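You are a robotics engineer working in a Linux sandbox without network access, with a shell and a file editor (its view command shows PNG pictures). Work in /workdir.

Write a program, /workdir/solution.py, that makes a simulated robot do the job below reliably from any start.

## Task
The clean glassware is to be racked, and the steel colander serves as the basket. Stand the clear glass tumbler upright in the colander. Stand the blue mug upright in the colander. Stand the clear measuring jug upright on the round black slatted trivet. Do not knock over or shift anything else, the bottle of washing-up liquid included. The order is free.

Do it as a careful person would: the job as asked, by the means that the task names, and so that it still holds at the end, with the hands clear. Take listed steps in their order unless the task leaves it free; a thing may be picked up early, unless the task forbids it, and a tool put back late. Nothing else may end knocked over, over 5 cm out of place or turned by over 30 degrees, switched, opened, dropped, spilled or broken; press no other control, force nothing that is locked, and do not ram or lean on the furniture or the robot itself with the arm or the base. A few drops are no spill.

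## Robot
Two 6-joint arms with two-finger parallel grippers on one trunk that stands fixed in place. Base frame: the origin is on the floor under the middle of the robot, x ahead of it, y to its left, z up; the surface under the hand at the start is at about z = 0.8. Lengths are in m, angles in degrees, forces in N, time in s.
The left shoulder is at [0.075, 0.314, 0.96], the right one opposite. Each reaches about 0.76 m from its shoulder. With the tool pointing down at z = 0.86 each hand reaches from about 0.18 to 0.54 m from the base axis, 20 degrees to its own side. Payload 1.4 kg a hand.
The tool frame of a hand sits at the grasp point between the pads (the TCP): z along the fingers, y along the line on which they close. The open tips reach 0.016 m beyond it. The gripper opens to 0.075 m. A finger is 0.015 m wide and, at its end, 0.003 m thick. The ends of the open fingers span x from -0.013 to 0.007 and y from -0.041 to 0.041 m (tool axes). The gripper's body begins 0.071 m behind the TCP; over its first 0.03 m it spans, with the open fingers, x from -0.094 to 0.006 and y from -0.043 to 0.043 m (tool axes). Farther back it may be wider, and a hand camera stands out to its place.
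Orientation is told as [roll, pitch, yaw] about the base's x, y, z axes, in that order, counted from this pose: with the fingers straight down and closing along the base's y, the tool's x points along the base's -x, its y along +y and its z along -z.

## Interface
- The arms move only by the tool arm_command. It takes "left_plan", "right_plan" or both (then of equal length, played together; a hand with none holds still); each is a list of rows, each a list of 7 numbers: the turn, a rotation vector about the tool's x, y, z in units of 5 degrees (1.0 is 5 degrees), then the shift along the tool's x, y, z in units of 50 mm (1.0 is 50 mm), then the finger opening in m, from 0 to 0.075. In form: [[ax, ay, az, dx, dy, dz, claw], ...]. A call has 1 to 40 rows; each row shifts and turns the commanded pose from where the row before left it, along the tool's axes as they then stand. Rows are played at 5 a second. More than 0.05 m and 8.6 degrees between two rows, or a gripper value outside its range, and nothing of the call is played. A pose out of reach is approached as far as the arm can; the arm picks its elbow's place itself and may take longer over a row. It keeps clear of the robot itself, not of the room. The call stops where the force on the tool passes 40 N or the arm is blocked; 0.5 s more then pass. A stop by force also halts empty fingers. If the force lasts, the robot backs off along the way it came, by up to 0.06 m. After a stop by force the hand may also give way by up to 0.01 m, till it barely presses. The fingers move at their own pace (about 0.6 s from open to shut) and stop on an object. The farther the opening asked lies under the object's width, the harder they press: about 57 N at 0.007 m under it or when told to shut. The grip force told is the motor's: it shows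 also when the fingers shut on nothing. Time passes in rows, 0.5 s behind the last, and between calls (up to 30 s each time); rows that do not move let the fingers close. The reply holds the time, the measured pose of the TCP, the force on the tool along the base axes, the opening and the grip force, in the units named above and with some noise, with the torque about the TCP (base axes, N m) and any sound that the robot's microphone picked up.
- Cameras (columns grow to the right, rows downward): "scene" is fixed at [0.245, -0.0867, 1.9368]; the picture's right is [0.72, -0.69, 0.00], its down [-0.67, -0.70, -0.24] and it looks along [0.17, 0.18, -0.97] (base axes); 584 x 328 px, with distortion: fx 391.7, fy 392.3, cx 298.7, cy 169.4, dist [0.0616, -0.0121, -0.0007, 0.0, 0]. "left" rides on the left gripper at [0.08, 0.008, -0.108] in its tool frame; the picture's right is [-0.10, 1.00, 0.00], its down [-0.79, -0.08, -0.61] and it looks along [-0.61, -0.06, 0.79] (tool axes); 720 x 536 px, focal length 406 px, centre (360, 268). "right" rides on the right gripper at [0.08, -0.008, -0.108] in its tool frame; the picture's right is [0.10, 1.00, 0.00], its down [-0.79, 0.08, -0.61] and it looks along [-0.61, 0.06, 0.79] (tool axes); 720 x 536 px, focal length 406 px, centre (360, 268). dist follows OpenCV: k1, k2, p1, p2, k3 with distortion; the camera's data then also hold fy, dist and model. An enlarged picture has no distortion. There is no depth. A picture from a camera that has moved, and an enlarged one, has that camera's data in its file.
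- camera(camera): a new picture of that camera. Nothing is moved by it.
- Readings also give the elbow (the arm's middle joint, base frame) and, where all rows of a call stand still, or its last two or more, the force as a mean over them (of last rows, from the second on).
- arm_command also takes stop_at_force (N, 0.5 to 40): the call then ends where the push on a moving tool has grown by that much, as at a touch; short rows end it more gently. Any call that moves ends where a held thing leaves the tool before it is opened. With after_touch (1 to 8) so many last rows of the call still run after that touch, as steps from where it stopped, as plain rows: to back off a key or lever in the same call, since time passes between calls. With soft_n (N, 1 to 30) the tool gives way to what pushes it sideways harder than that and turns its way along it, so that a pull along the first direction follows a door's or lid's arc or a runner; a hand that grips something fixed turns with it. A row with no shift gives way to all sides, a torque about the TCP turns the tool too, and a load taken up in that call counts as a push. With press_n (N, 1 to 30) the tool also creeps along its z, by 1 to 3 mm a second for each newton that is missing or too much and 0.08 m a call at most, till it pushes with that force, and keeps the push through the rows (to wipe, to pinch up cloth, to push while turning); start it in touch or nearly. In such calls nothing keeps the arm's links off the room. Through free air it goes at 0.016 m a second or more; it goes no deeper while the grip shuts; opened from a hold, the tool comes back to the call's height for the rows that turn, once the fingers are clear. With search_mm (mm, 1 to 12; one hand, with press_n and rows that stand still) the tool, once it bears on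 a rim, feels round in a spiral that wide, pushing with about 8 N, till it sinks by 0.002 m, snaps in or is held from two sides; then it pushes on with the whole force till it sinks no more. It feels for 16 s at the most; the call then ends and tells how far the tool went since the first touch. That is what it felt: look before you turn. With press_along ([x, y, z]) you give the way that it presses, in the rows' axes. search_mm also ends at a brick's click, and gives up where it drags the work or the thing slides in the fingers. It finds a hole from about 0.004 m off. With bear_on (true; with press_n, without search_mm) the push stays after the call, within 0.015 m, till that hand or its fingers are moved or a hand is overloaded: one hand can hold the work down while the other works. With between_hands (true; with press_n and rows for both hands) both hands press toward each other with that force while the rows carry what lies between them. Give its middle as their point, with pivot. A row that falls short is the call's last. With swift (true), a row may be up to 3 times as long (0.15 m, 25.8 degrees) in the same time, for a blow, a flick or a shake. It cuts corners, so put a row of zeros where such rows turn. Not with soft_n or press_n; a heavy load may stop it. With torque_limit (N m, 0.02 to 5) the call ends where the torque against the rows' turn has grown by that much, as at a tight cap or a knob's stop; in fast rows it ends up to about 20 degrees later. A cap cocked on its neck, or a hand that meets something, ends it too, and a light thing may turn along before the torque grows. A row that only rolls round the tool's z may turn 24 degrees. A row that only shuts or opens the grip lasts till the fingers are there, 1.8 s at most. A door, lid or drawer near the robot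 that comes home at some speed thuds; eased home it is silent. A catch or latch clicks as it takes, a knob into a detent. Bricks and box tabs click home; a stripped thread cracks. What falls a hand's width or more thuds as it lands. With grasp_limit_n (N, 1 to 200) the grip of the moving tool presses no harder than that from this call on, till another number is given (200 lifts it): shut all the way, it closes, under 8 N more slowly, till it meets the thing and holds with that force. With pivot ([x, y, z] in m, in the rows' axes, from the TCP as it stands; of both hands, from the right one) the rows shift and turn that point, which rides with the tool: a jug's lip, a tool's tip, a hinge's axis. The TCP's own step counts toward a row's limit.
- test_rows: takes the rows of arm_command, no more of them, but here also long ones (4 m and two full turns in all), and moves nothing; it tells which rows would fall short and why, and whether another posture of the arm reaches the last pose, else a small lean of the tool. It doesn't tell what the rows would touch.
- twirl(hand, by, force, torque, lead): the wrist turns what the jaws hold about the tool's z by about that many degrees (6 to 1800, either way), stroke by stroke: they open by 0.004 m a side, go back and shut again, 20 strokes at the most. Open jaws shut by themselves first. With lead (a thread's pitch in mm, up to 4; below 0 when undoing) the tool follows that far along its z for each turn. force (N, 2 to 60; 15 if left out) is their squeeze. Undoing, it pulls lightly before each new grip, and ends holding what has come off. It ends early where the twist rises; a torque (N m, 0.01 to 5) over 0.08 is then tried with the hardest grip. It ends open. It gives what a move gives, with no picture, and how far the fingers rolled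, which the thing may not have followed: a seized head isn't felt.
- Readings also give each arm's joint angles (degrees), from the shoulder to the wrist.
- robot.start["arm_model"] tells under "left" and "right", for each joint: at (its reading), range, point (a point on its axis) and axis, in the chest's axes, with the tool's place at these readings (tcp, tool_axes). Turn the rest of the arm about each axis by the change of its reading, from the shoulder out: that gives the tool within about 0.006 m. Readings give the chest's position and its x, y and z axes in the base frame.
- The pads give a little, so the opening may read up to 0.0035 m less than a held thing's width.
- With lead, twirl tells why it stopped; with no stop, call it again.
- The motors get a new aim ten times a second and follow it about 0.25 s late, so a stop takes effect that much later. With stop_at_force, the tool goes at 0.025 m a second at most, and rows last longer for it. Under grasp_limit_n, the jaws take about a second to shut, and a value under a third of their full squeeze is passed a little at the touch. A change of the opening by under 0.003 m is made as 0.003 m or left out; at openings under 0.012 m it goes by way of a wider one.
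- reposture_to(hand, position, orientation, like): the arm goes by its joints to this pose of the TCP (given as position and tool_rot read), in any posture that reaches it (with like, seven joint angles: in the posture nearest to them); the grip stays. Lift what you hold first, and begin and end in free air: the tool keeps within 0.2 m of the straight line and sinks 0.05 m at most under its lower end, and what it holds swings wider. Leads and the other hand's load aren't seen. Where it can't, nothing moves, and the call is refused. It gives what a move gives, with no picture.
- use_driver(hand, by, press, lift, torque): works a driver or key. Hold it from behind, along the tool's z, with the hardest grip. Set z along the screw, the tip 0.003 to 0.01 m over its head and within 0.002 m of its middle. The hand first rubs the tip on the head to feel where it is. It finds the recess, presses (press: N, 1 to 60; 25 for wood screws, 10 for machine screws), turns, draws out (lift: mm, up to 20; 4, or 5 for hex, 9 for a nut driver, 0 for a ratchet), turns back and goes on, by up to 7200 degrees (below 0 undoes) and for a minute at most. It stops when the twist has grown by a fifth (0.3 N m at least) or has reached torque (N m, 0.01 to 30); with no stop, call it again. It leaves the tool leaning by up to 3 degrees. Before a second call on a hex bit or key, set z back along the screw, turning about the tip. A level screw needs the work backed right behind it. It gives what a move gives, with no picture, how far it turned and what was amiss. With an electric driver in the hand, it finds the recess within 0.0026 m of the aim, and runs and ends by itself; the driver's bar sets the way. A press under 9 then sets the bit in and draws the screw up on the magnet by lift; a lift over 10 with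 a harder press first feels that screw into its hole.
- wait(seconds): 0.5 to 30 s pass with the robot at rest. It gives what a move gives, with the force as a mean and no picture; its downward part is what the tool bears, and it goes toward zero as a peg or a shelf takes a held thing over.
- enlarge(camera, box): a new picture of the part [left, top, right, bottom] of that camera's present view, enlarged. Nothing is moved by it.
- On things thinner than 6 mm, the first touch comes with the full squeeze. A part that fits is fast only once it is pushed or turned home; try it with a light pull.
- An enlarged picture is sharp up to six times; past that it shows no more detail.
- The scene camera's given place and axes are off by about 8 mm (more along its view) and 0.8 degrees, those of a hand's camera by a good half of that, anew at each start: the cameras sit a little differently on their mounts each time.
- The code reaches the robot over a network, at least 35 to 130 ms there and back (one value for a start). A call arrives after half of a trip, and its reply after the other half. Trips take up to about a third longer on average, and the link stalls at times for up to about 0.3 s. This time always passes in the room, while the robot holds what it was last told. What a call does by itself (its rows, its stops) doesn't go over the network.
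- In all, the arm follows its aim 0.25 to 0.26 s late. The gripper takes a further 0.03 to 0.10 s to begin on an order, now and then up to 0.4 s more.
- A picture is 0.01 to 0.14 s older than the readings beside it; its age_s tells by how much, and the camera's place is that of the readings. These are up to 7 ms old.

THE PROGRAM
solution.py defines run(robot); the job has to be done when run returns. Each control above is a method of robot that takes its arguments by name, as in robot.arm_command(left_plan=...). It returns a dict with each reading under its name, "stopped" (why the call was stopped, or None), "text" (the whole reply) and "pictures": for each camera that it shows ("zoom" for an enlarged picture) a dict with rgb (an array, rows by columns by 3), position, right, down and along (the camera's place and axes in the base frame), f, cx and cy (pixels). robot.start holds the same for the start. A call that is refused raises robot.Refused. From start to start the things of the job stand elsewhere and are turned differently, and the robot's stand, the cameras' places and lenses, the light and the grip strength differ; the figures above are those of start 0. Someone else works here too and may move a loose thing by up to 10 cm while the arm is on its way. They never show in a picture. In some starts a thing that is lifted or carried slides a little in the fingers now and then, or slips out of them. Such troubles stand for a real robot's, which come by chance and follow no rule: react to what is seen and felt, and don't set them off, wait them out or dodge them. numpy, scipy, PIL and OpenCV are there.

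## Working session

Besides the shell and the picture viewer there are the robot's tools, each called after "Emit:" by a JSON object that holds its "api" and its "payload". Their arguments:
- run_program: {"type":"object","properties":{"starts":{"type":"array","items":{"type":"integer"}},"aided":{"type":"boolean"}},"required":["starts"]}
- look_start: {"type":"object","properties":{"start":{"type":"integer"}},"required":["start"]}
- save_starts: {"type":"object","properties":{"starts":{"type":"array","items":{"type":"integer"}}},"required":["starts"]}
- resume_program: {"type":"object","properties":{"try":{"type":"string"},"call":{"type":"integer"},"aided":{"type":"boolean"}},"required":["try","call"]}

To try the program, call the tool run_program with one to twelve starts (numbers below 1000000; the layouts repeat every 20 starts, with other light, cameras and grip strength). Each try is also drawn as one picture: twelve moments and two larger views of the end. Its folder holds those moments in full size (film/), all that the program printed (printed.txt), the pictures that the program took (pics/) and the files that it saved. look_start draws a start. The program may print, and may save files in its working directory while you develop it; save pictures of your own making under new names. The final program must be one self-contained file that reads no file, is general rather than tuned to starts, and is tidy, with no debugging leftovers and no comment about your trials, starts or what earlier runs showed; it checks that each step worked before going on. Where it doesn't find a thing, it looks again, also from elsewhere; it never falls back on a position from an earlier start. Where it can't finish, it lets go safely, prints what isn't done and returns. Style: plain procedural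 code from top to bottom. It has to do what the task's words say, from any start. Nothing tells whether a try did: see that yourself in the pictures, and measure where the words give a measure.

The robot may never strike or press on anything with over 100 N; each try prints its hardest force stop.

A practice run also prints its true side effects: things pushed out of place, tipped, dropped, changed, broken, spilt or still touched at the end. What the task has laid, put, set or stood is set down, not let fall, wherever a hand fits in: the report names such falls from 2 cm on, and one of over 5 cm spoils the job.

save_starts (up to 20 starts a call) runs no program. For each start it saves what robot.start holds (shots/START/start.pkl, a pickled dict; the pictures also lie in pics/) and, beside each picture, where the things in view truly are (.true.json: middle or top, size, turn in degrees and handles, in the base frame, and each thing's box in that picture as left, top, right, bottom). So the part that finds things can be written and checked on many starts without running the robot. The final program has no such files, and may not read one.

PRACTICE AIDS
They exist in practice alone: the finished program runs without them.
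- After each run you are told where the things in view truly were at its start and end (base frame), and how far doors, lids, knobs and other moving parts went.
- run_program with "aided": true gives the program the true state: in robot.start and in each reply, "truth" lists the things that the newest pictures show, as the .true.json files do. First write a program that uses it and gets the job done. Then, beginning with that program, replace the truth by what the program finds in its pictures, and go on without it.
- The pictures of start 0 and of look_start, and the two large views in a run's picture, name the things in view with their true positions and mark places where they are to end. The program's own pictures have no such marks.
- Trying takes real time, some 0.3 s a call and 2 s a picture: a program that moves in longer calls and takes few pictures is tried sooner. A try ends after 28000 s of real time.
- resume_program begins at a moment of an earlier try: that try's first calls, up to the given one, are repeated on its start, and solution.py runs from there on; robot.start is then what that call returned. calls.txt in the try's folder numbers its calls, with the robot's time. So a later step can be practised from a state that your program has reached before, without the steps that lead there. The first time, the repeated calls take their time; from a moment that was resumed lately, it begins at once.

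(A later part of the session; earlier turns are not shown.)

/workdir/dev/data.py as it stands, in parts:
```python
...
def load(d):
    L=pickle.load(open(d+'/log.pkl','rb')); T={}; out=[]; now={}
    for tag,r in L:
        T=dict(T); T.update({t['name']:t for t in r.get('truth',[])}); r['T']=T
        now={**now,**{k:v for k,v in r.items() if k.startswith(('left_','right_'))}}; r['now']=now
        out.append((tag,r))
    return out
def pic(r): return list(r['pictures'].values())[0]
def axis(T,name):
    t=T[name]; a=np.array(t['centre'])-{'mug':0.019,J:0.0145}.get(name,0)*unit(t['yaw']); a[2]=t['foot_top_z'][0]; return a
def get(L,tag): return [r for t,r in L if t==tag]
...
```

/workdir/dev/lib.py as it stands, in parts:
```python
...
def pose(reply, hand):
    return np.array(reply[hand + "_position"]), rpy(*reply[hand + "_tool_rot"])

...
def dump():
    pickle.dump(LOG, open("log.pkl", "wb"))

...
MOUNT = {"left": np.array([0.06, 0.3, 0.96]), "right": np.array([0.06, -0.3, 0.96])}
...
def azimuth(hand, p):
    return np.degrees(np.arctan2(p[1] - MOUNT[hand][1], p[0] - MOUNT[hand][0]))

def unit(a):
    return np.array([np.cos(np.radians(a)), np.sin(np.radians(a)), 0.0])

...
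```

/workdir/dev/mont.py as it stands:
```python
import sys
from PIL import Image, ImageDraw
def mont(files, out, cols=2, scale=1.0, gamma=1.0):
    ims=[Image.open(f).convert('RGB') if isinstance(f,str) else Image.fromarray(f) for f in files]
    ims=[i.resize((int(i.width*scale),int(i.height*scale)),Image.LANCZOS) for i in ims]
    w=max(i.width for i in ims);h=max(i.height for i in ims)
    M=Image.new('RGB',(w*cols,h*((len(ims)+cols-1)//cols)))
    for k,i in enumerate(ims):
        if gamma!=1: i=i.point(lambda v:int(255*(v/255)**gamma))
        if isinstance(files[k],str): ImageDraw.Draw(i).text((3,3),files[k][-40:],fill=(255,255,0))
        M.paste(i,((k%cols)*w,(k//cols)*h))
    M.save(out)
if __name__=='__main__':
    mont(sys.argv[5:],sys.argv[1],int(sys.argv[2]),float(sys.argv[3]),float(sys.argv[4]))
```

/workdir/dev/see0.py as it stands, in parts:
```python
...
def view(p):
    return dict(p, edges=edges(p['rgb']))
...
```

View /tmp/a.png

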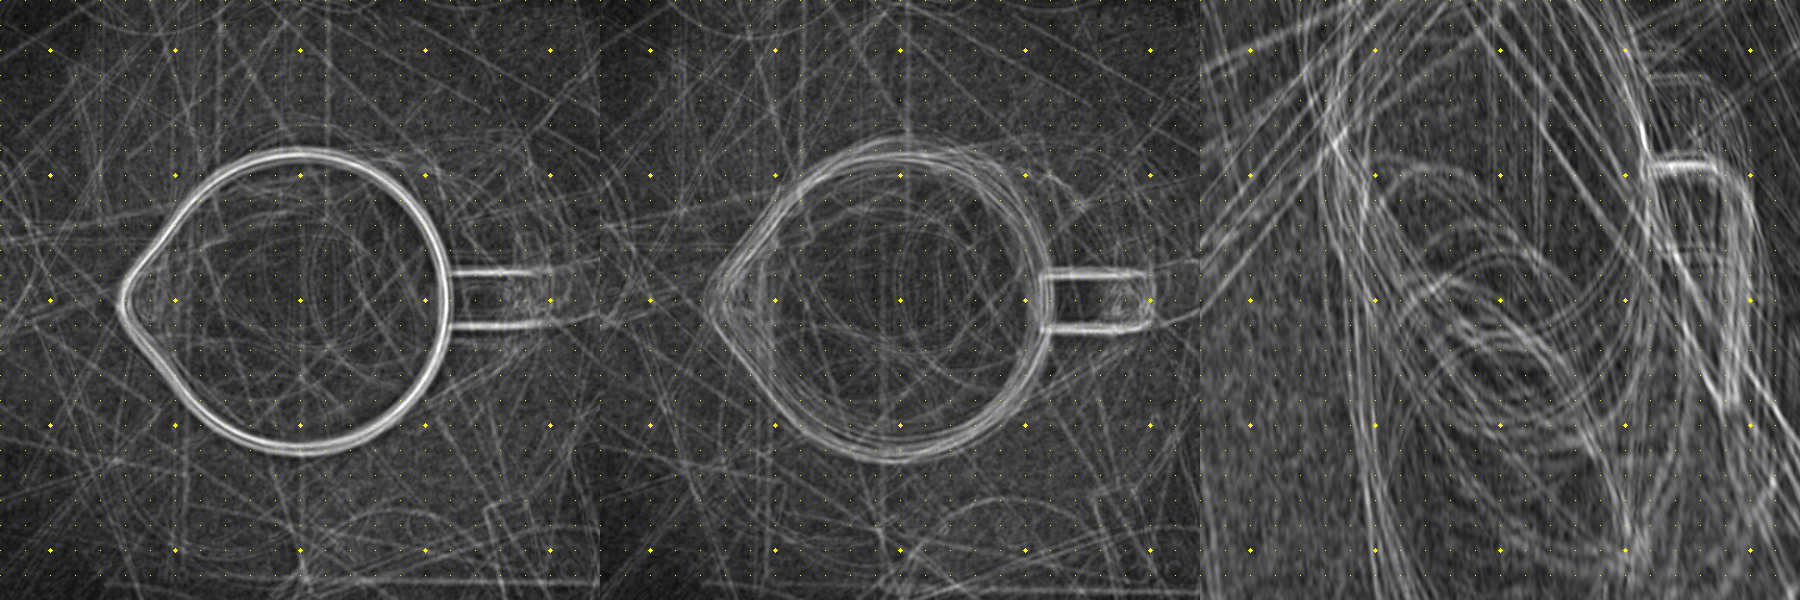

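View /tmp/b.png

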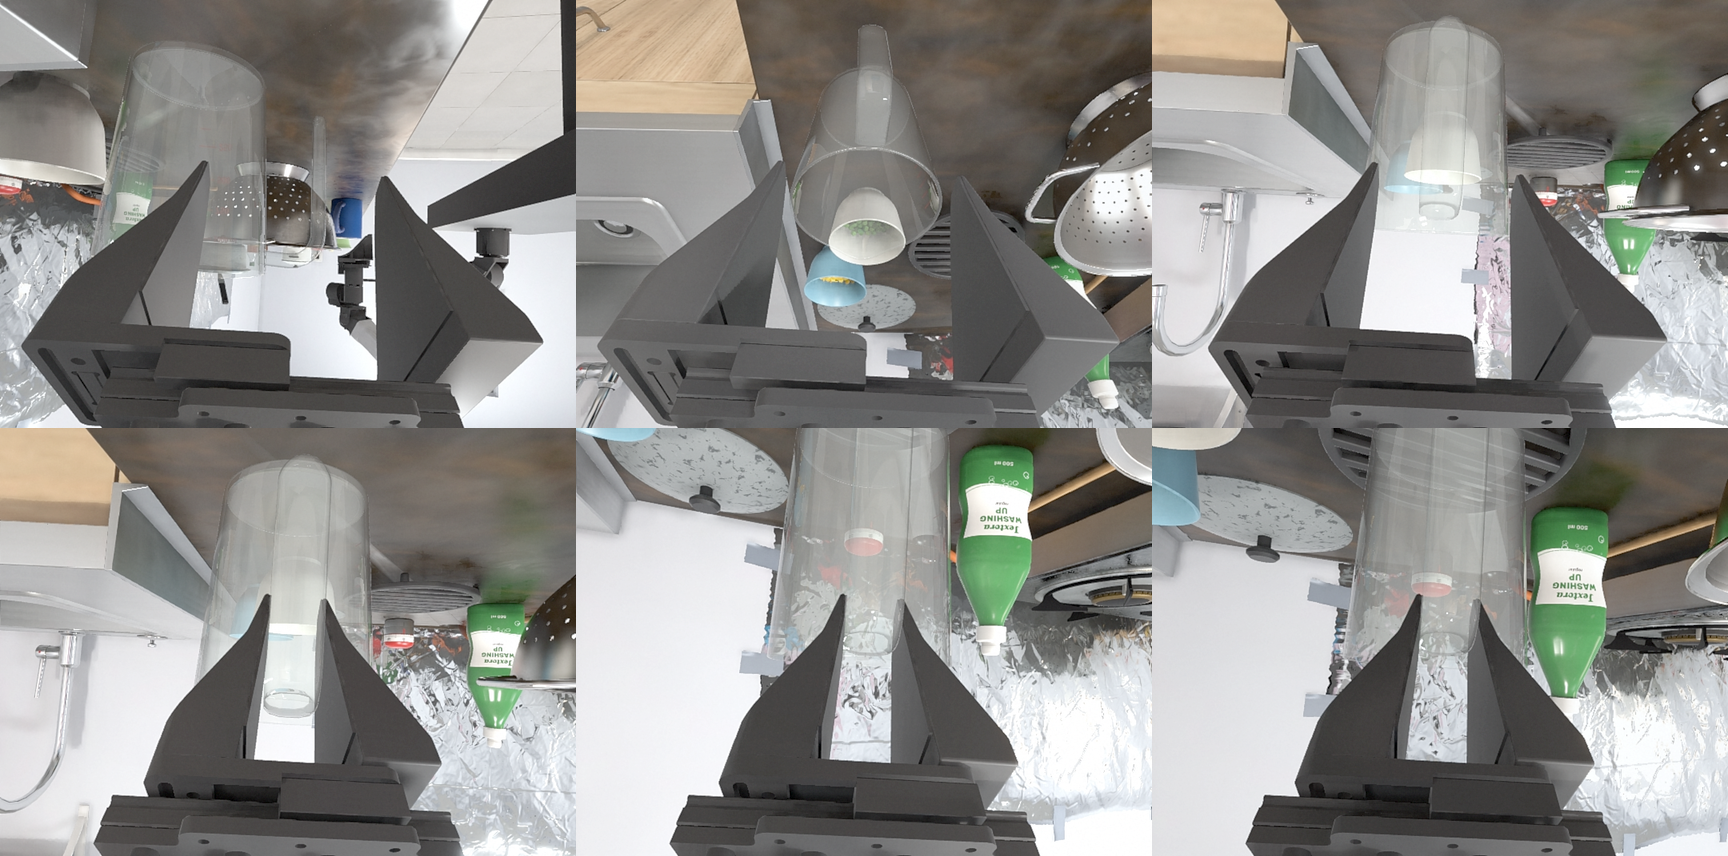

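```bash
cd /workdir && cat > /tmp/r4.py <<'EOF'
import sys; sys.path.insert(0,'dev')
from data import *
from lib import *
import json
np.set_printoptions(precision=1,suppress=True,linewidth=250)
L=load('runs/006_start0')
mont([pic(r)['rgb'] for r in get(L,'L')+get(L,'zoom')],'/tmp/b.png',4,0.7,0.8)
for s in range(20):
    T={}
    for f in glob.glob(f'shots/{s}/pics/*.true.json'):
        j=json.load(open(f)); j=j if isinstance(j,list) else j.get('things',j)
        T.update({t['name']:t for t in j})
    def P(n): return axis(T,n)[:2] if n in T else np.full(2,np.nan)
    D=lambda a,b: np.linalg.norm(P(a)-P(b))
    rl=lambda n: np.linalg.norm(P(n)-MOUNT['left'][:2]); rr=lambda n: np.linalg.norm(P(n)-MOUNT['right'][:2])
    B='washing-up liquid'
    hj=((T[J]['yaw']-azimuth('right',P(J)))%360-180) if J in T else np.nan
    print(s,'r: col %.2f mug %.2f tum %.2f jug %.2f triv %.3f'%(rl('colander'),rl('mug'),rl('tumbler'),rr(J),rr('trivet')),'| m-t %.2f m-c %.2f t-c %.2f t-b %.2f c-b %.2f j-c %.2f j-p %.2f tr-b %.2f tr-c %.2f tr-p %.2f'%(D('mug','tumbler'),D('mug','colander'),D('tumbler','colander'),D('tumbler',B),D('colander',B),D(J,'colander'),D(J,'cup of peas'),D('trivet',B),D('trivet','colander'),D('trivet','cup of peas')),'| jh %.0f colyaw %.0f'%(hj,T['colander']['yaw']))
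E={'left':[],'right':[]}
for d in sorted(glob.glob('runs/00[89]_*')):
    for r in get(load(d),'mv'):
        if 'aim' in r:
            for h in E:
                p,R=pose(r,h); a,A=r['aim'][h]; az=azimuth(h,p); F=np.array([unit(az),unit(az+90),[0,0,1]])
                E[h].append([*(F@(p-a)*1000),*(F@np.degrees(Rot.from_matrix(R@A.T).as_rotvec()))])
for h in E: print(h,np.mean(E[h],0),np.std(E[h],0),np.min(E[h],0),np.max(E[h],0))
EOF
time python3 /tmp/r4.py
```

```text
0 r: col 0.46 mug 0.32 tum 0.49 jug 0.37 triv 0.696 | m-t 0.18 m-c 0.31 t-c 0.31 t-b 0.41 c-b 0.43 j-c 0.31 j-p 0.20 tr-b 0.21 tr-c 0.30 tr-p 0.18 | jh -125 colyaw 173
1 r: col 0.38 mug 0.28 tum 0.37 jug 0.34 triv 0.682 | m-t 0.13 m-c 0.30 t-c 0.23 t-b 0.37 c-b 0.32 j-c 0.32 j-p 0.20 tr-b 0.19 tr-c 0.33 tr-p 0.20 | jh 102 colyaw -2
2 r: col 0.53 mug 0.43 tum 0.41 jug 0.40 triv 0.682 | m-t 0.16 m-c 0.21 t-c 0.37 t-b 0.54 c-b 0.39 j-c 0.29 j-p 0.17 tr-b 0.23 tr-c 0.26 tr-p 0.18 | jh -93 colyaw -90
3 r: col 0.51 mug 0.33 tum 0.47 jug 0.37 triv 0.724 | m-t 0.14 m-c 0.33 t-c 0.31 t-b 0.37 c-b 0.38 j-c 0.25 j-p 0.20 tr-b 0.16 tr-c 0.31 tr-p 0.23 | jh 100 colyaw -4
4 r: col 0.53 mug 0.34 tum 0.42 jug 0.43 triv 0.760 | m-t 0.14 m-c 0.26 t-c 0.35 t-b 0.46 c-b 0.24 j-c 0.33 j-p 0.20 tr-b 0.16 tr-c 0.26 tr-p 0.18 | jh -83 colyaw -90
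5 r: col 0.49 mug 0.39 tum 0.46 jug 0.42 triv 0.743 | m-t 0.18 m-c 0.38 t-c 0.23 t-b 0.46 c-b 0.45 j-c 0.31 j-p 0.21 tr-b 0.21 tr-c 0.31 tr-p 0.18 | jh 109 colyaw 171
6 r: col 0.50 mug 0.34 tum 0.55 jug 0.46 triv 0.712 | m-t 0.22 m-c 0.25 t-c 0.26 t-b 0.29 c-b 0.32 j-c 0.32 j-p 0.16 tr-b 0.18 tr-c 0.31 tr-p 0.18 | jh -70 colyaw 2
7 r: col 0.48 mug 0.32 tum 0.47 jug 0.43 triv 0.713 | m-t 0.16 m-c 0.34 t-c 0.35 t-b 0.48 c-b 0.38 j-c 0.26 j-p 0.16 tr-b 0.23 tr-c 0.26 tr-p 0.18 | jh -33 colyaw -90
8 r: col 0.51 mug 0.35 tum 0.50 jug 0.39 triv 0.696 | m-t 0.16 m-c 0.26 t-c 0.26 t-b 0.31 c-b 0.27 j-c 0.31 j-p 0.18 tr-b 0.16 tr-c 0.26 tr-p 0.18 | jh 130 colyaw -90
9 r: col 0.51 mug 0.39 tum 0.41 jug 0.35 triv 0.708 | m-t 0.12 m-c 0.35 t-c 0.23 t-b 0.39 c-b 0.32 j-c 0.28 j-p 0.23 tr-b 0.19 tr-c 0.25 tr-p 0.21 | jh 136 colyaw -90
10 r: col 0.52 mug 0.36 tum 0.51 jug 0.43 triv 0.730 | m-t 0.19 m-c 0.34 t-c 0.22 t-b 0.34 c-b 0.35 j-c 0.30 j-p 0.19 tr-b 0.17 tr-c 0.32 tr-p 0.18 | jh -36 colyaw 7
11 r: col 0.47 mug 0.40 tum 0.53 jug 0.39 triv 0.775 | m-t 0.16 m-c 0.28 t-c 0.22 t-b 0.32 c-b 0.25 j-c 0.37 j-p 0.25 tr-b 0.16 tr-c 0.34 tr-p 0.19 | jh -158 colyaw -178
12 r: col 0.52 mug 0.30 tum 0.45 jug 0.41 triv 0.682 | m-t 0.16 m-c 0.36 t-c 0.31 t-b 0.28 c-b 0.25 j-c 0.28 j-p 0.16 tr-b 0.18 tr-c 0.28 tr-p 0.18 | jh -88 colyaw -94
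13 r: col 0.48 mug 0.35 tum 0.46 jug 0.40 triv 0.713 | m-t 0.12 m-c 0.34 t-c 0.31 t-b 0.33 c-b 0.16 j-c 0.29 j-p 0.19 tr-b 0.16 tr-c 0.26 tr-p 0.18 | jh -29 colyaw -90
14 r: col 0.51 mug 0.33 tum 0.49 jug 0.38 triv 0.696 | m-t 0.16 m-c 0.26 t-c 0.23 t-b 0.33 c-b 0.34 j-c 0.26 j-p 0.20 tr-b 0.21 tr-c 0.26 tr-p 0.18 | jh 169 colyaw -90
15 r: col 0.51 mug 0.32 tum 0.49 jug 0.43 triv 0.696 | m-t 0.18 m-c 0.31 t-c 0.22 t-b 0.30 c-b 0.29 j-c 0.30 j-p 0.14 tr-b 0.18 tr-c 0.26 tr-p 0.18 | jh -9 colyaw -90
16 r: col 0.51 mug 0.41 tum 0.45 jug 0.35 triv 0.716 | m-t 0.13 m-c 0.34 t-c 0.21 t-b 0.34 c-b 0.29 j-c 0.29 j-p 0.23 tr-b 0.16 tr-c 0.27 tr-p 0.20 | jh -55 colyaw -90
17 r: col 0.49 mug 0.37 tum 0.49 jug 0.36 triv 0.682 | m-t 0.17 m-c 0.35 t-c 0.25 t-b 0.30 c-b 0.32 j-c 0.27 j-p 0.21 tr-b 0.19 tr-c 0.30 tr-p 0.18 | jh 63 colyaw -1
18 r: col 0.54 mug 0.46 tum 0.47 jug 0.39 triv 0.720 | m-t 0.19 m-c 0.19 t-c 0.38 t-b 0.37 c-b 0.26 j-c 0.25 j-p 0.24 tr-b 0.14 tr-c 0.28 tr-p 0.20 | jh 148 colyaw 179
19 r: col 0.53 mug 0.39 tum 0.49 jug 0.33 triv 0.682 | m-t 0.10 m-c 0.25 t-c 0.24 t-b 0.38 c-b 0.36 j-c 0.35 j-p 0.24 tr-b 0.21 tr-c 0.26 tr-p 0.18 | jh 145 colyaw -90
left [-0.6 -0.1  1.3 -0.  -0.1 -0. ] [1.6 1.3 2.5 0.2 0.4 0.4] [-4.2 -2.6 -4.2 -0.6 -0.8 -0.8] [3.4 2.2 7.8 0.5 0.6 0.7]
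right [-0.7 -0.3  0.5 -0.1 -0.  -0. ] [2.4 1.5 3.7 0.2 0.6 0.4] [ -5.6  -4.1 -12.5  -0.4  -0.9  -0.7] [6.3 2.4 8.3 0.4 2.4 0.7]
real	0m2.150s
user	0m1.810s
sys	0m0.376s
```

View /tmp/b.png

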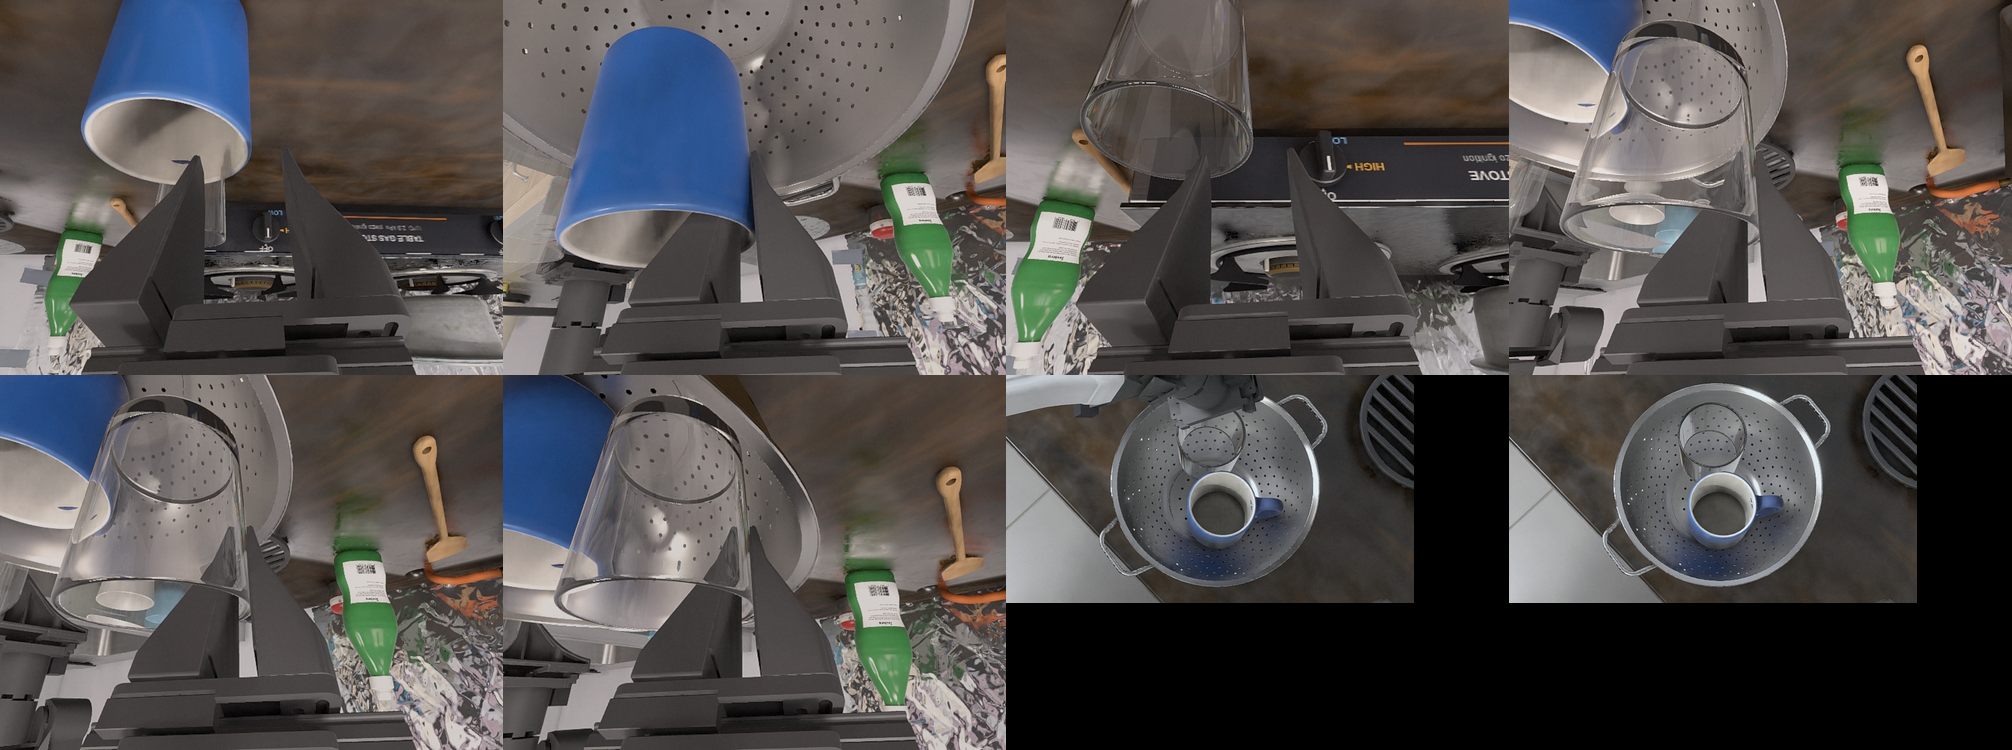

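```bash
cd /workdir && mkdir -p src && cat > src/a_head.py <<'EOF'
"""Stand the mug and the tumbler in the colander and the measuring jug on the trivet.

Things are found by matching their known outlines to the edges in a picture: first in the
scene camera, then from close by in a hand camera. A thing's place is the middle of its rim.
Lengths are in metres and angles in degrees.
"""
import cv2
import numpy as np
from scipy.spatial.transform import Rotation

UP = np.array([0.0, 0.0, 1.0])
COUNTER = 0.8
RADIUS = {"colander": 0.117, "trivet": 0.09, "mug": 0.0375, "jug": 0.0585, "tumbler": 0.0385}
HEIGHT = {"colander": 0.125, "trivet": 0.018, "mug": 0.095, "jug": 0.145, "tumbler": 0.092}

# The arms: foot of the first joint, link lengths, and the tool's axes with the fingers down.
MOUNT = {"left": np.array([0.06, 0.3, 0.96]), "right": np.array([0.06, -0.3, 0.96])}
SHOULDER, UPPER_ARM, FOREARM, WRIST, HAND, CRANK = 0.02, 0.264, 0.2522, 0.074, 0.1663, 0.044
FOREARM_BEND = 13.75
FINGERS_DOWN = np.diag([-1.0, 1.0, -1.0])


# ---------------------------------------------------------------- geometry

def unit(angle):
    return np.array([np.cos(np.radians(angle)), np.sin(np.radians(angle)), 0.0])


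def bearing(vector):
    return np.degrees(np.arctan2(vector[1], vector[0]))


def wrap(angle):
    return (angle + 180) % 360 - 180


def at_height(point, z):
    return np.array([point[0], point[1], z])


def apart(a, b):
    """Level distance between points."""
    return np.linalg.norm((a - b)[..., :2], axis=-1)


def turn(vector):
    return Rotation.from_rotvec(vector, degrees=True).as_matrix()


def tool_axes(angles):
    return Rotation.from_euler("xyz", angles, degrees=True).as_matrix() @ FINGERS_DOWN


def facing(heading, tilt):
    """Tool axes with the fingers swung out from straight down toward the heading."""
    return tool_axes([0, -tilt, heading])


EOF
cat > src/b_see.py <<'EOF'
# ---------------------------------------------------------------- pictures

def project(view, points):
    """Pixel places of points in a picture without distortion."""
    ray = (points - view["position"]) @ np.array([view["right"], view["down"], view["along"]]).T
    return view["f"] * ray[..., :2] / np.maximum(ray[..., 2:], 0.01) + [view["cx"], view["cy"]]


def sample(image, pixels):
    return cv2.remap(image, (pixels - 0.5).astype(np.float32), None, cv2.INTER_LINEAR)


def with_edges(picture):
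    """Add each pixel's edge direction (angle doubled), scaled so that faint edges count too."""
    image = cv2.GaussianBlur(np.sqrt(picture["rgb"].astype(np.float32) + 4), (0, 0), 0.8)
    gx, gy = cv2.Sobel(image, -1, 1, 0), cv2.Sobel(image, -1, 0, 1)
    strength = np.sqrt((gx * gx + gy * gy).sum(2) + 1e-6)
    level = cv2.GaussianBlur(strength, (0, 0), 3) + 1.5 * np.median(strength)
    edges = np.dstack([(gy * gy - gx * gx).sum(2), -2 * (gx * gy).sum(2)])
    return dict(picture, edges=edges / (strength * level)[..., None])


def stitch(tiles, size):
    """Join enlarged parts of one camera's view; the first tile is the top left one."""
    whole = dict(tiles[0], rgb=np.zeros((size[1], size[0], 3), np.uint8),
                 edges=np.zeros((size[1], size[0], 2), np.float32))
    for tile in tiles:
        scale = whole["f"] / tile["f"]
        shift = [whole[key] - 0.5 - scale * (tile[key] - 0.5) for key in ("cx", "cy")]
        for key in ("rgb", "edges"):
            cv2.warpAffine(tile[key], np.column_stack([scale * np.eye(2), shift]), size, whole[key],
                           borderMode=cv2.BORDER_TRANSPARENT)
    return whole


def ring(radius, z=0.0, count=48, span=180):
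    return np.array([radius * unit(a) + z * UP for a in np.linspace(-span, span, count + 1)])


def outline(name, handle=False):
    """A thing's edges as short strokes about the middle of its rim, any handle along x."""
    lines = [ring(RADIUS[name])]
    if name == "tumbler":
        lines += [ring(0.035, -0.085, 20)]
    elif name == "colander":
        lines += [ring(0.1105, 0, 20)]
    elif name == "trivet":
        lines += [ring(0.081, 0, 30)]
    elif name == "jug":
        lines += [ring(0.05, -0.143, 24)]
    if name == "jug" and handle:
        lines[0] = ring(RADIUS[name], 0, 40, 135)
        for side in (-1, 1):
            spout = np.linspace([-0.0414, side * 0.0414, 0], [-0.069, side * 0.008, 0], 8)
            strap = np.linspace([0.06, side * 0.0108, -0.012], [0.088, side * 0.0108, -0.012], 9)
            bar = np.linspace([0.096, side * 0.0105, -0.025], [0.093, side * 0.0095, -0.1], 7)
            lines += [spout, strap, bar]
    return np.concatenate([np.stack([line[:-1], line[1:]], 1) for line in lines])


def softened(view, place, length):
    """The picture's edges, blurred by the given length at that place."""
    pixels = length * view["f"] / np.linalg.norm(place - view["position"])
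    return cv2.GaussianBlur(view["edges"], (0, 0), max(pixels, 0.5))


def support(view, edges, strokes):
    """How well the edges run along the strokes, for each of several placed outlines."""
    ends = project(view, strokes)
    dx, dy = np.moveaxis(ends[:, :, 1] - ends[:, :, 0], 2, 0)
    seen = sample(edges, ends.mean(2))
    along = seen[..., 0] * (dx * dx - dy * dy) + seen[..., 1] * 2 * dx * dy
    return (along / (dx * dx + dy * dy + 1e-9)).mean(1)


def likely_places(view, strokes, middle, spread, count=1, step=0.004):
    """The best separate matches of an outline on a grid that spreads out from the middle."""
    axes = [m + step * np.arange(-int(s / step), int(s / step) + 1) for m, s in zip(middle, spread)]
    places = np.stack(np.meshgrid(*axes), -1).reshape(-1, 3)
    edges = softened(view, middle, step / 2)
    scores = np.concatenate([support(view, edges, places[i:i + 2000, None, None] + strokes)
                             for i in range(0, len(places), 2000)])
    best = []
    for _ in range(count):
        best.append(places[scores.argmax()])
        scores[apart(places, best[-1]) < 0.015] = -np.inf
    return best


def refine(view, strokes, place, yaw=0.0, rise=0.0, lean=0.0):
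    """Fit an outline closely; rise and lean say how free its height and its tilt are."""
    chance = np.random.default_rng(0)
    mean = np.array([*place, 0, 0, yaw])
    variance = np.diag(np.square([0.003, 0.003, rise, lean, lean, 3]))
    for blur in (0.002, 0.001, 0.0005):
        edges = softened(view, place, blur)
        for _ in range(4):
            poses = chance.multivariate_normal(mean, variance, 300, check_valid="ignore")
            axes = turn(poses[:, 3:] * [1, 1, 0]) @ turn(poses[:, 3:] * UP)
            placed = np.einsum("nij,skj->nski", axes, strokes) + poses[:, None, None, :3]
            scores = support(view, edges, placed)
            best = poses[np.argsort(-scores)[:40]]
            variance = (best - mean).T @ (best - mean) / len(best)
            mean = best.mean(0)
    return {"place": mean[:3], "axis": turn(mean[3:] * [1, 1, 0]) @ UP, "yaw": mean[5], "score": scores.max()}


def colours(view, place, radii, z=0.0, count=36):
    """Colours on rings about a place: radii by angles (from -180 degrees on) by 3."""
    rings = np.array([ring(radius, z, count)[:-1] for radius in radii])
    return sample(view["rgb"], project(view, place + rings)).astype(float)


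def is_blue(colour):
    red, green, blue = np.moveaxis(colour, -1, 0)
    return (blue > 1.35 * red + 8) & (blue > 1.25 * green + 4)


EOF
cat > /tmp/t1.py <<'EOF'
import sys; sys.path.insert(0,'dev')
from data import load,get,pic,axis,J,glob,mont
exec(open('src/a_head.py').read()+open('src/b_see.py').read())
import pickle
np.set_printoptions(precision=2,suppress=True,linewidth=250)
out=[]
for d in sorted(glob.glob('runs/00[89]_*')):
    L=load(d); T=get(L,'scene')[0]['T']; m=stitch([with_edges(pic(r)) for r in get(L,'tile')],(1752,984))
    for n in RADIUS:
        a=axis(T,J if n=='jug' else n); S=outline(n)
        for c in likely_places(m,S,np.array([0.55,0.08,COUNTER+HEIGHT[n]]),[0.36,0.6,0],12):
            f=refine(m,S,c); p=f['place']; R=RADIUS[n]
            ins=colours(m,p,R*np.array([0.15,0.3,0.45,0.6,0.75,0.85])); outs=colours(m,p,R*np.array([1.3,1.5]))
            near=min((t for t in T.values() if 'size' in t),key=lambda t:apart(np.array(t['centre']),p))
            out.append(dict(d=d[-2:],n=n,ok=apart(p,a)<0.03,p=p,score=f['score'],ins=ins,outs=outs,near=near['name'] if apart(np.array(near['centre']),p)<0.1 else '-',
               blue=is_blue(colours(m,p,np.arange(0.036,0.07,0.003))).mean()))
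pickle.dump(out,open('/tmp/c.pkl','wb'))
EOF
time python3 /tmp/t1.py
cat > /tmp/t2.py <<'EOF'
import pickle,numpy as np
np.set_printoptions(precision=2,suppress=True,linewidth=250)
out=pickle.load(open('/tmp/c.pkl','rb'))
def desc(o):
    g=o['ins'].mean(2); sat=(np.ptp(o['ins'],axis=2)/(o['ins'].max(2)+10))
    return f"{o['d']} {o['score']:.2f} in {np.percentile(g,[10,50,90]).astype(int)} out {np.median(o['outs'].mean(2)):.0f} sat {np.percentile(sat,75):.2f} blue {o['blue']:.2f} {o['near']} {o['p'][:2]}"
for n in ('colander','trivet','mug','jug','tumbler'):
    print('==',n)
    good={}
    for o in out:
        if o['n']==n and o['ok'] and o['score']>good.get(o['d'],{'score':0})['score']: good[o['d']]=o
    print(len(good),'found; scores',np.array([o['score'] for o in good.values()]),'blue',np.array([o['blue'] for o in good.values()]))
    print('   grey',[int(np.median(o['ins'].mean(2))) for o in good.values()])
    seen={}
    for o in sorted([o for o in out if o['n']==n and not o['ok']],key=lambda o:-o['score']):
        if o['near'] not in seen and o['score']>0.33: print('   bad',desc(o))
        seen[o['near']]=1
EOF
python3 /tmp/t2.py
```

```text
== colander
15 found; scores [1.   0.98 1.11 0.96 1.06 1.11 1.07 1.   0.81 1.38 0.87 1.05 0.96 0.98 1.05] blue [0. 0. 0. 0. 0. 0. 0. 0. 0. 0. 0. 0. 0. 0. 0.]
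   grey [72, 86, 120, 106, 123, 124, 83, 89, 88, 87, 87, 110, 70, 93, 94]
   bad 24 1.08 in [ 24 145 175] out 83 sat 0.11 blue 0.00 - [0.89 0.48]
   bad 22 0.40 in [ 37  47 102] out 65 sat 0.23 blue 0.00 cup of peas [ 0.57 -0.22]
   bad 32 0.40 in [ 82 112 155] out 51 sat 0.06 blue 0.00 colander [ 0.43 -0.07]
   bad 21 0.39 in [ 44 117 138] out 45 sat 0.07 blue 0.00 pot lid [ 0.88 -0.11]
   bad 22 0.35 in [13 35 64] out 57 sat 0.10 blue 0.00 trivet [ 0.69 -0.13]
== trivet
15 found; scores [1.25 1.37 1.46 1.35 1.46 1.38 1.03 1.3  0.94 1.14 0.96 1.37 1.06 1.49 1.44] blue [0. 0. 0. 0. 0. 0. 0. 0. 0. 0. 0. 0. 0. 0. 0.]
   grey [22, 12, 18, 22, 18, 21, 29, 20, 15, 12, 22, 18, 19, 36, 13]
   bad 29 0.53 in [ 63  90 114] out 49 sat 0.08 blue 0.00 colander [0.47 0.06]
   bad 29 0.51 in [ 15  63 152] out 89 sat 0.18 blue 0.00 - [0.88 0.41]
   bad 24 0.48 in [11 27 75] out 49 sat 0.07 blue 0.00 trivet [ 0.74 -0.02]
   bad 22 0.47 in [ 32  51 181] out 84 sat 0.31 blue 0.00 cup of peas [ 0.59 -0.33]
   bad 30 0.38 in [ 27  34 122] out 34 sat 0.50 blue 0.00 washing-up liquid [0.87 0.08]
== mug
15 found; scores [1.34 1.46 1.43 1.35 1.31 1.44 1.35 1.51 1.29 1.55 1.2  1.35 1.37 1.51 1.42] blue [0.23 0.23 0.22 0.2  0.12 0.12 0.25 0.2  0.16 0.26 0.29 0.15 0.26 0.23 0.13]
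   grey [54, 73, 87, 57, 91, 48, 72, 81, 44, 96, 67, 47, 49, 62, 46]
   bad 23 1.69 in [12 15 18] out 64 sat 0.07 blue 0.00 - [0.87 0.4 ]
   bad 36 1.28 in [ 10  38 101] out 36 sat 0.52 blue 0.00 cup of peas [ 0.64 -0.21]
   bad 29 1.17 in [ 23  60 117] out 35 sat 0.68 blue 0.00 cup of sweetcorn [ 0.72 -0.28]
   bad 24 1.16 in [49 53 79] out 46 sat 0.14 blue 0.00 tumbler [0.44 0.44]
   bad 28 0.78 in [ 27  45 111] out 32 sat 0.67 blue 0.06 mug [0.41 0.26]
   bad 30 0.77 in [72 75 91] out 72 sat 0.17 blue 0.00 measuring jug [ 0.48 -0.26]
   bad 29 0.73 in [ 77 103 211] out 23 sat 0.42 blue 0.00 washing-up liquid [0.86 0.14]
   bad 32 0.48 in [ 46  77 137] out 61 sat 0.12 blue 0.00 colander [0.45 0.06]
== jug
15 found; scores [0.86 1.25 1.14 0.84 1.05 0.88 0.76 0.94 0.88 1.35 0.68 0.84 0.95 0.95 1.1 ] blue [0. 0. 0. 0. 0. 0. 0. 0. 0. 0. 0. 0. 0. 0. 0.]
   grey [53, 63, 76, 73, 89, 81, 53, 66, 67, 62, 68, 90, 75, 61, 70]
   bad 28 0.63 in [ 22  38 186] out 36 sat 0.45 blue 0.00 cup of peas [ 0.63 -0.25]
   bad 28 0.63 in [ 35  69 144] out 98 sat 0.41 blue 0.00 cup of sweetcorn [ 0.77 -0.3 ]
   bad 23 0.53 in [ 8 20 88] out 43 sat 0.24 blue 0.00 trivet [ 0.76 -0.05]
   bad 24 0.52 in [  0  88 144] out 54 sat 0.09 blue 0.00 - [ 0.82 -0.26]
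   bad 38 0.46 in [ 90 105 169] out 82 sat 0.18 blue 0.00 colander [ 0.48 -0.05]
   bad 30 0.38 in [ 54  73 199] out 62 sat 0.29 blue 0.09 mug [0.43 0.37]
   bad 29 0.36 in [ 22  61 204] out 30 sat 0.53 blue 0.00 washing-up liquid [0.74 0.09]
== tumbler
15 found; scores [0.83 0.81 1.   1.05 0.92 1.1  0.94 0.69 0.91 0.95 0.65 0.88 0.86 1.09 0.92] blue [0.   0.   0.   0.   0.   0.   0.   0.   0.   0.07 0.   0.   0.   0.   0.  ]
   grey [64, 54, 72, 76, 66, 53, 93, 58, 52, 52, 73, 75, 45, 64, 63]
   bad 29 1.26 in [ 46  97 172] out 54 sat 0.03 blue 0.26 mug [0.44 0.38]
   bad 36 1.01 in [10 39 96] out 36 sat 0.53 blue 0.00 cup of peas [ 0.64 -0.21]
   bad 30 0.97 in [ 34  70 130] out 38 sat 0.77 blue 0.00 - [ 0.78 -0.31]
   bad 29 0.93 in [ 25  61 115] out 36 sat 0.68 blue 0.00 cup of sweetcorn [ 0.72 -0.29]
   bad 36 0.60 in [ 48 115 254] out 42 sat 0.49 blue 0.00 washing-up liquid [0.79 0.07]
   bad 25 0.54 in [ 9 17 74] out 28 sat 0.12 blue 0.00 trivet [ 0.79 -0.02]
   bad 26 0.52 in [66 70 80] out 47 sat 0.08 blue 0.00 measuring jug [ 0.53 -0.3 ]
   bad 30 0.48 in [ 77  99 120] out 142 sat 0.15 blue 0.00 colander [ 0.58 -0.  ]
real	4m33.585s
user	4m33.997s
sys	0m4.132s
```

```bash
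cd /workdir && python3 - <<'EOF'
s=open('src/b_see.py').read()
a=s.index('def support'); b=s.index('def colours')
s=s[:a]+'''def support(view, edges, strokes, places, axes=np.eye(3)):
    """How well the edges run along an outline, for each of many poses of it."""
    lens = np.array([view["right"], view["down"], view["along"]])
    offsets = ((places - view["position"]) @ lens.T).astype(np.float32)[..., None]
    ends = [(lens @ axes @ strokes[:, end].T).astype(np.float32) + offsets for end in (0, 1)]
    first, last = [view["f"] * ray[:, :2] / np.maximum(ray[:, 2:], 0.01) for ray in ends]
    middle, (dx, dy) = (first + last - 1) / 2, (last - first).swapaxes(0, 1)
    seen = cv2.remap(edges, middle[:, 0] + view["cx"], middle[:, 1] + view["cy"], cv2.INTER_LINEAR)
    along = seen[..., 0] * (dx * dx - dy * dy) + seen[..., 1] * 2 * dx * dy
    return (along / (dx * dx + dy * dy + 1e-9)).mean(1)


def likely_places(view, strokes, middle, spread, count=1, step=0.004):
    """The best separate matches of an outline on a grid that spreads out from the middle."""
    axes = [m + step * np.arange(-int(s / step), int(s / step) + 1) for m, s in zip(middle, spread)]
    places = np.stack(np.meshgrid(*axes), -1).reshape(-1, 3)
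    edges = softened(view, middle, step / 2)
    scores = np.concatenate([support(view, edges, strokes, places[i:i + 500]) for i in range(0, len(places), 500)])
    best = []
    for _ in range(count):
        best.append(places[scores.argmax()])
        scores[apart(places, best[-1]) < 0.015] = -np.inf
    return best


def refine(view, strokes, place, yaw=0.0, rise=0.0, lean=0.0):
    """Fit an outline closely; rise and lean say how free its height and its tilt are."""
    chance = np.random.default_rng(0)
    mean = np.array([*place, 0, 0, yaw])
    variance = np.diag(np.square([0.003, 0.003, rise, lean, lean, 3]))
    for blur in (0.002, 0.001, 0.0005):
        edges = softened(view, place, blur)
        for _ in range(4):
            poses = chance.multivariate_normal(mean, variance, 300, check_valid="ignore")
            axes = turn(poses[:, 3:] * [1, 1, 0]) @ turn(poses[:, 3:] * UP)
            scores = support(view, edges, strokes, poses[:, :3], axes)
            best = poses[np.argsort(-scores)[:40]]
            variance = (best - mean).T @ (best - mean) / len(best)
            mean = best.mean(0)
    return {"place": mean[:3], "axis": turn(mean[3:] * [1, 1, 0]) @ UP, "yaw": mean[5], "score": scores.max()}


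'''+s[b:]
open('src/b_see.py','w').write(s)
EOF
cat > dev/vis.py <<'EOF'
def draw(v,S,f,col=(255,0,0),im=None):
    im=np.ascontiguousarray(v['rgb']).copy() if im is None else im
    a=np.cross(UP,f['axis']); R=Rotation.from_rotvec(a/max(np.linalg.norm(a),1e-9)*np.arccos(min(1,f['axis'][2]))).as_matrix()@turn(UP*f['yaw'])
    for u in project(v,S.mean(1)@R.T+f['place']): cv2.circle(im,(int(np.clip(u[0],-99,9999)),int(np.clip(u[1],-99,9999))),2,col,-1)
    return im
EOF
cat > /tmp/t3.py <<'EOF'
import sys,time; sys.path.insert(0,'dev')
from data import load,get,pic,axis,J,glob,mont
exec(open('src/a_head.py').read()+open('src/b_see.py').read()+open('dev/vis.py').read())
np.set_printoptions(precision=0,suppress=True,linewidth=250)
ims={}
def jugyaw(v,f,**k):
    S=outline('jug',True); Y=np.arange(-180,180,2.0)
    s=support(v,softened(v,f['place'],0.001),S,np.tile(f['place'],(len(Y),1)),turn(Y[:,None]*UP))
    y=Y[s.argmax()]
    return refine(v,S,f['place'],y,**k), s.max()-s[abs(wrap(Y-y))>20].max()
for d in sorted(glob.glob('runs/00[89]_*')):
    L=load(d); T=get(L,'scene')[0]['T']; t0=time.process_time(); m=stitch([with_edges(pic(r)) for r in get(L,'tile')],(1752,984)); t1=time.process_time()
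    S=outline('jug')
    f=refine(m,S,likely_places(m,S,np.array([0.55,0.08,COUNTER+0.145]),[0.36,0.6,0])[0]); t2=time.process_time()
    g,mar=jugyaw(m,f)
    S=outline('mug'); a=axis(T,'mug')+0.095*UP
    f=refine(m,S,likely_places(m,S,a,[0.04,0.04,0])[0])
    b=(is_blue(colours(m,f['place'],[0.05,0.055,0.06],-0.012,120)).sum(0)+2*is_blue(colours(m,f['place'],[0.066,0.07],-0.025,120)).sum(0)+2*is_blue(colours(m,f['place'],[0.072],-0.045,120)).sum(0))
    b=sum(np.roll(b,k) for k in range(-2,3)); my=-180+3*b.argmax()
    line=f"{d[-2:]} {t1-t0:.1f} {t2-t1:.1f} jugyaw {wrap(g['yaw']-T[J]['yaw']):.0f} ({mar:.2f}) mugyaw {wrap(my-T['mug']['yaw']):.0f}"
    for tag,n in (('hover tumbler','tumbler'),('hover mug','mug'),('survey right','jug'),('hover jug','jug'),('hover trivet','trivet'),('hover colander','colander')):
        r=get(L,tag)[0]; v=with_edges(pic(r)); N=J if n=='jug' else n; a=axis(r['T'],N)+HEIGHT[n]*UP; yaw=r['T'][N]['yaw']
        S=outline(n,True)
        f=max((refine(v,S,c,yaw,0.003,1.5) for c in likely_places(v,S@turn(UP*yaw).T,a,[0.04,0.04,0.017],2)),key=lambda f:f['score'])
        line+=f" | {(f['place']-a)*1000} {np.degrees(np.arccos(f['axis'][2])):.0f} {f['score']:.2f}"
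        ims.setdefault(tag,[]).append(draw(v,S,f)[:330])
    print(line)
mont(ims['hover tumbler']+ims['hover mug'][:5],'/tmp/a.png',4,0.66)
mont(ims['survey right']+ims['hover jug'][:9],'/tmp/b.png',4,0.66)
EOF
time python3 /tmp/t3.py
```

```text
23 0.6 0.5 jugyaw 0 (0.11) mugyaw -1 | [10.  6. -6.] 2 0.67 | [ 9. -1. -7.] 2 1.44 | [-3.  4. -1.] 2 0.99 | [2. 1. 1.] 2 0.77 | [-2.  7. -3.] 2 1.20 | [ 8.  5. -4.] 2 1.11
28 0.5 0.3 jugyaw -1 (0.23) mugyaw 0 | [ 5. -0. -3.] 1 0.63 | [ 2.  0. -1.] 2 1.39 | [ -2. -12. -10.] 5 0.80 | [ -2. -12. -12.] 6 0.66 | [-17. -26. -10.] 6 0.76 | [-2.  3. -2.] 2 0.99
30 0.5 0.3 jugyaw 1 (0.29) mugyaw -3 | [-6. -0. -4.] 3 0.64 | [-9. -9. -2.] 5 1.49 | [-16.  -8.  -6.] 6 0.79 | [-10.  -3.  -4.] 6 0.38 | [-41. -42.  16.] 4 0.39 | [-16.   8.   0.] 3 1.03
21 0.6 0.5 jugyaw -1 (0.19) mugyaw -2 | [ 2. 11. -2.] 5 0.64 | [-4. 16.  2.] 6 1.27 | [-16. -11.  -9.] 7 0.76 | [-12. -12.  -4.] 7 0.44 | [-22. -22. -32.] 7 1.19 | [ 2. -8.  6.] 4 1.17
22 0.5 0.4 jugyaw 2 (0.32) mugyaw -3 | [1. 2. 4.] 1 0.78 | [-1. -0.  7.] 2 1.40 | [-14.   5.  -2.] 5 0.98 | [-1. -2. -0.] 6 0.49 | [-19.   5. -22.] 5 1.16 | [-1.  0. 10.] 1 1.07
24 0.6 0.4 jugyaw 1 (0.29) mugyaw 0 | [13.  3. -0.] 4 0.77 | [10. -4.  3.] 2 1.38 | [-14.  -5.   3.] 3 0.85 | [-4.  1. -1.] 2 0.46 | [-14.  -5. -10.] 3 1.10 | [  5. -17.   3.] 2 0.88
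25 0.5 0.4 jugyaw 0 (0.14) mugyaw 1 | [ 2. -8.  7.] 5 0.72 | [-2. -2. 14.] 3 1.39 | [ 0. -2. -5.] 1 0.80 | [ 1. -4. -3.] 2 0.67 | [ 1. -1. -4.] 1 1.10 | [-3. -7. 18.] 4 1.16
26 0.5 0.4 jugyaw 1 (0.18) mugyaw -5 | [ 35.   3. -23.] 3 0.18 | [ 8. -6.  5.] 2 1.35 | [8. 1. 6.] 1 0.82 | [ 3. -4.  3.] 1 0.39 | [10.  9. 11.] 2 1.20 | [ 4. -6.  5.] 2 1.04
27 0.5 0.3 jugyaw 0 (0.27) mugyaw 3 | [-2.  6.  5.] 3 0.81 | [ 7.  5. 11.] 2 1.39 | [ 3. -5.  2.] 3 1.12 | [-0. -1.  2.] 3 0.68 | [ 2. -5. -5.] 2 1.19 | [ 7. -2.  9.] 1 1.35
29 0.6 0.4 jugyaw 0 (0.31) mugyaw 1 | [ 3. -1. -6.] 3 0.65 | [ 3.  2. -2.] 3 1.36 | [-4.  2.  6.] 2 0.91 | [-7. 10.  1.] 3 0.60 | [-4. -2.  3.] 4 1.12 | [-4.  6. -1.] 2 1.07
31 0.6 0.5 jugyaw -1 (0.20) mugyaw 0 | [-2. 12.  7.] 2 0.80 | [-5.  9. 10.] 2 1.39 | [-11. -12.   4.] 4 1.04 | [-11. -10.   3.] 4 0.61 | [-17. -14. -17.] 4 0.70 | [-6.  1. 11.] 2 1.05
32 0.5 0.5 jugyaw 1 (0.15) mugyaw 1 | [-6.  9. 15.] 4 0.75 | [-7. 11. 17.] 3 1.31 | [-11.   4.  -2.] 5 0.79 | [-1.  0. -0.] 6 0.38 | [-14.  -2. -17.] 4 1.09 | [ -8. -14.  21.] 4 1.02
33 0.5 0.4 jugyaw 0 (0.23) mugyaw 1 | [-5.  3.  6.] 4 0.76 | [-10.   2.   3.] 5 1.39 | [-14.  -2.  -1.] 6 0.88 | [-3. -1. -1.] 4 0.52 | [-18.  -1. -16.] 5 1.08 | [-0.  7.  7.] 3 1.12
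36 0.5 0.5 jugyaw 2 (0.22) mugyaw -2 | [-8.  8. -5.] 5 0.69 | [2. 1. 1.] 3 1.37 | [-2. -3.  5.] 1 0.91 | [ 4. -0.  3.] 2 0.51 | [ 2. -3.  8.] 1 1.15 | [-5. 14. -6.] 4 1.04
38 0.5 0.3 jugyaw -1 (0.28) mugyaw -2 | [6. 4. 2.] 2 0.54 | [2. 7. 7.] 2 1.42 | [3. 4. 2.] 1 0.99 | [ 3. -1.  2.] 1 0.81 | [6. 9. 8.] 2 1.19 | [3. 5. 9.] 1 1.08
real	0m36.725s
user	0m36.863s
sys	0m1.725s
```

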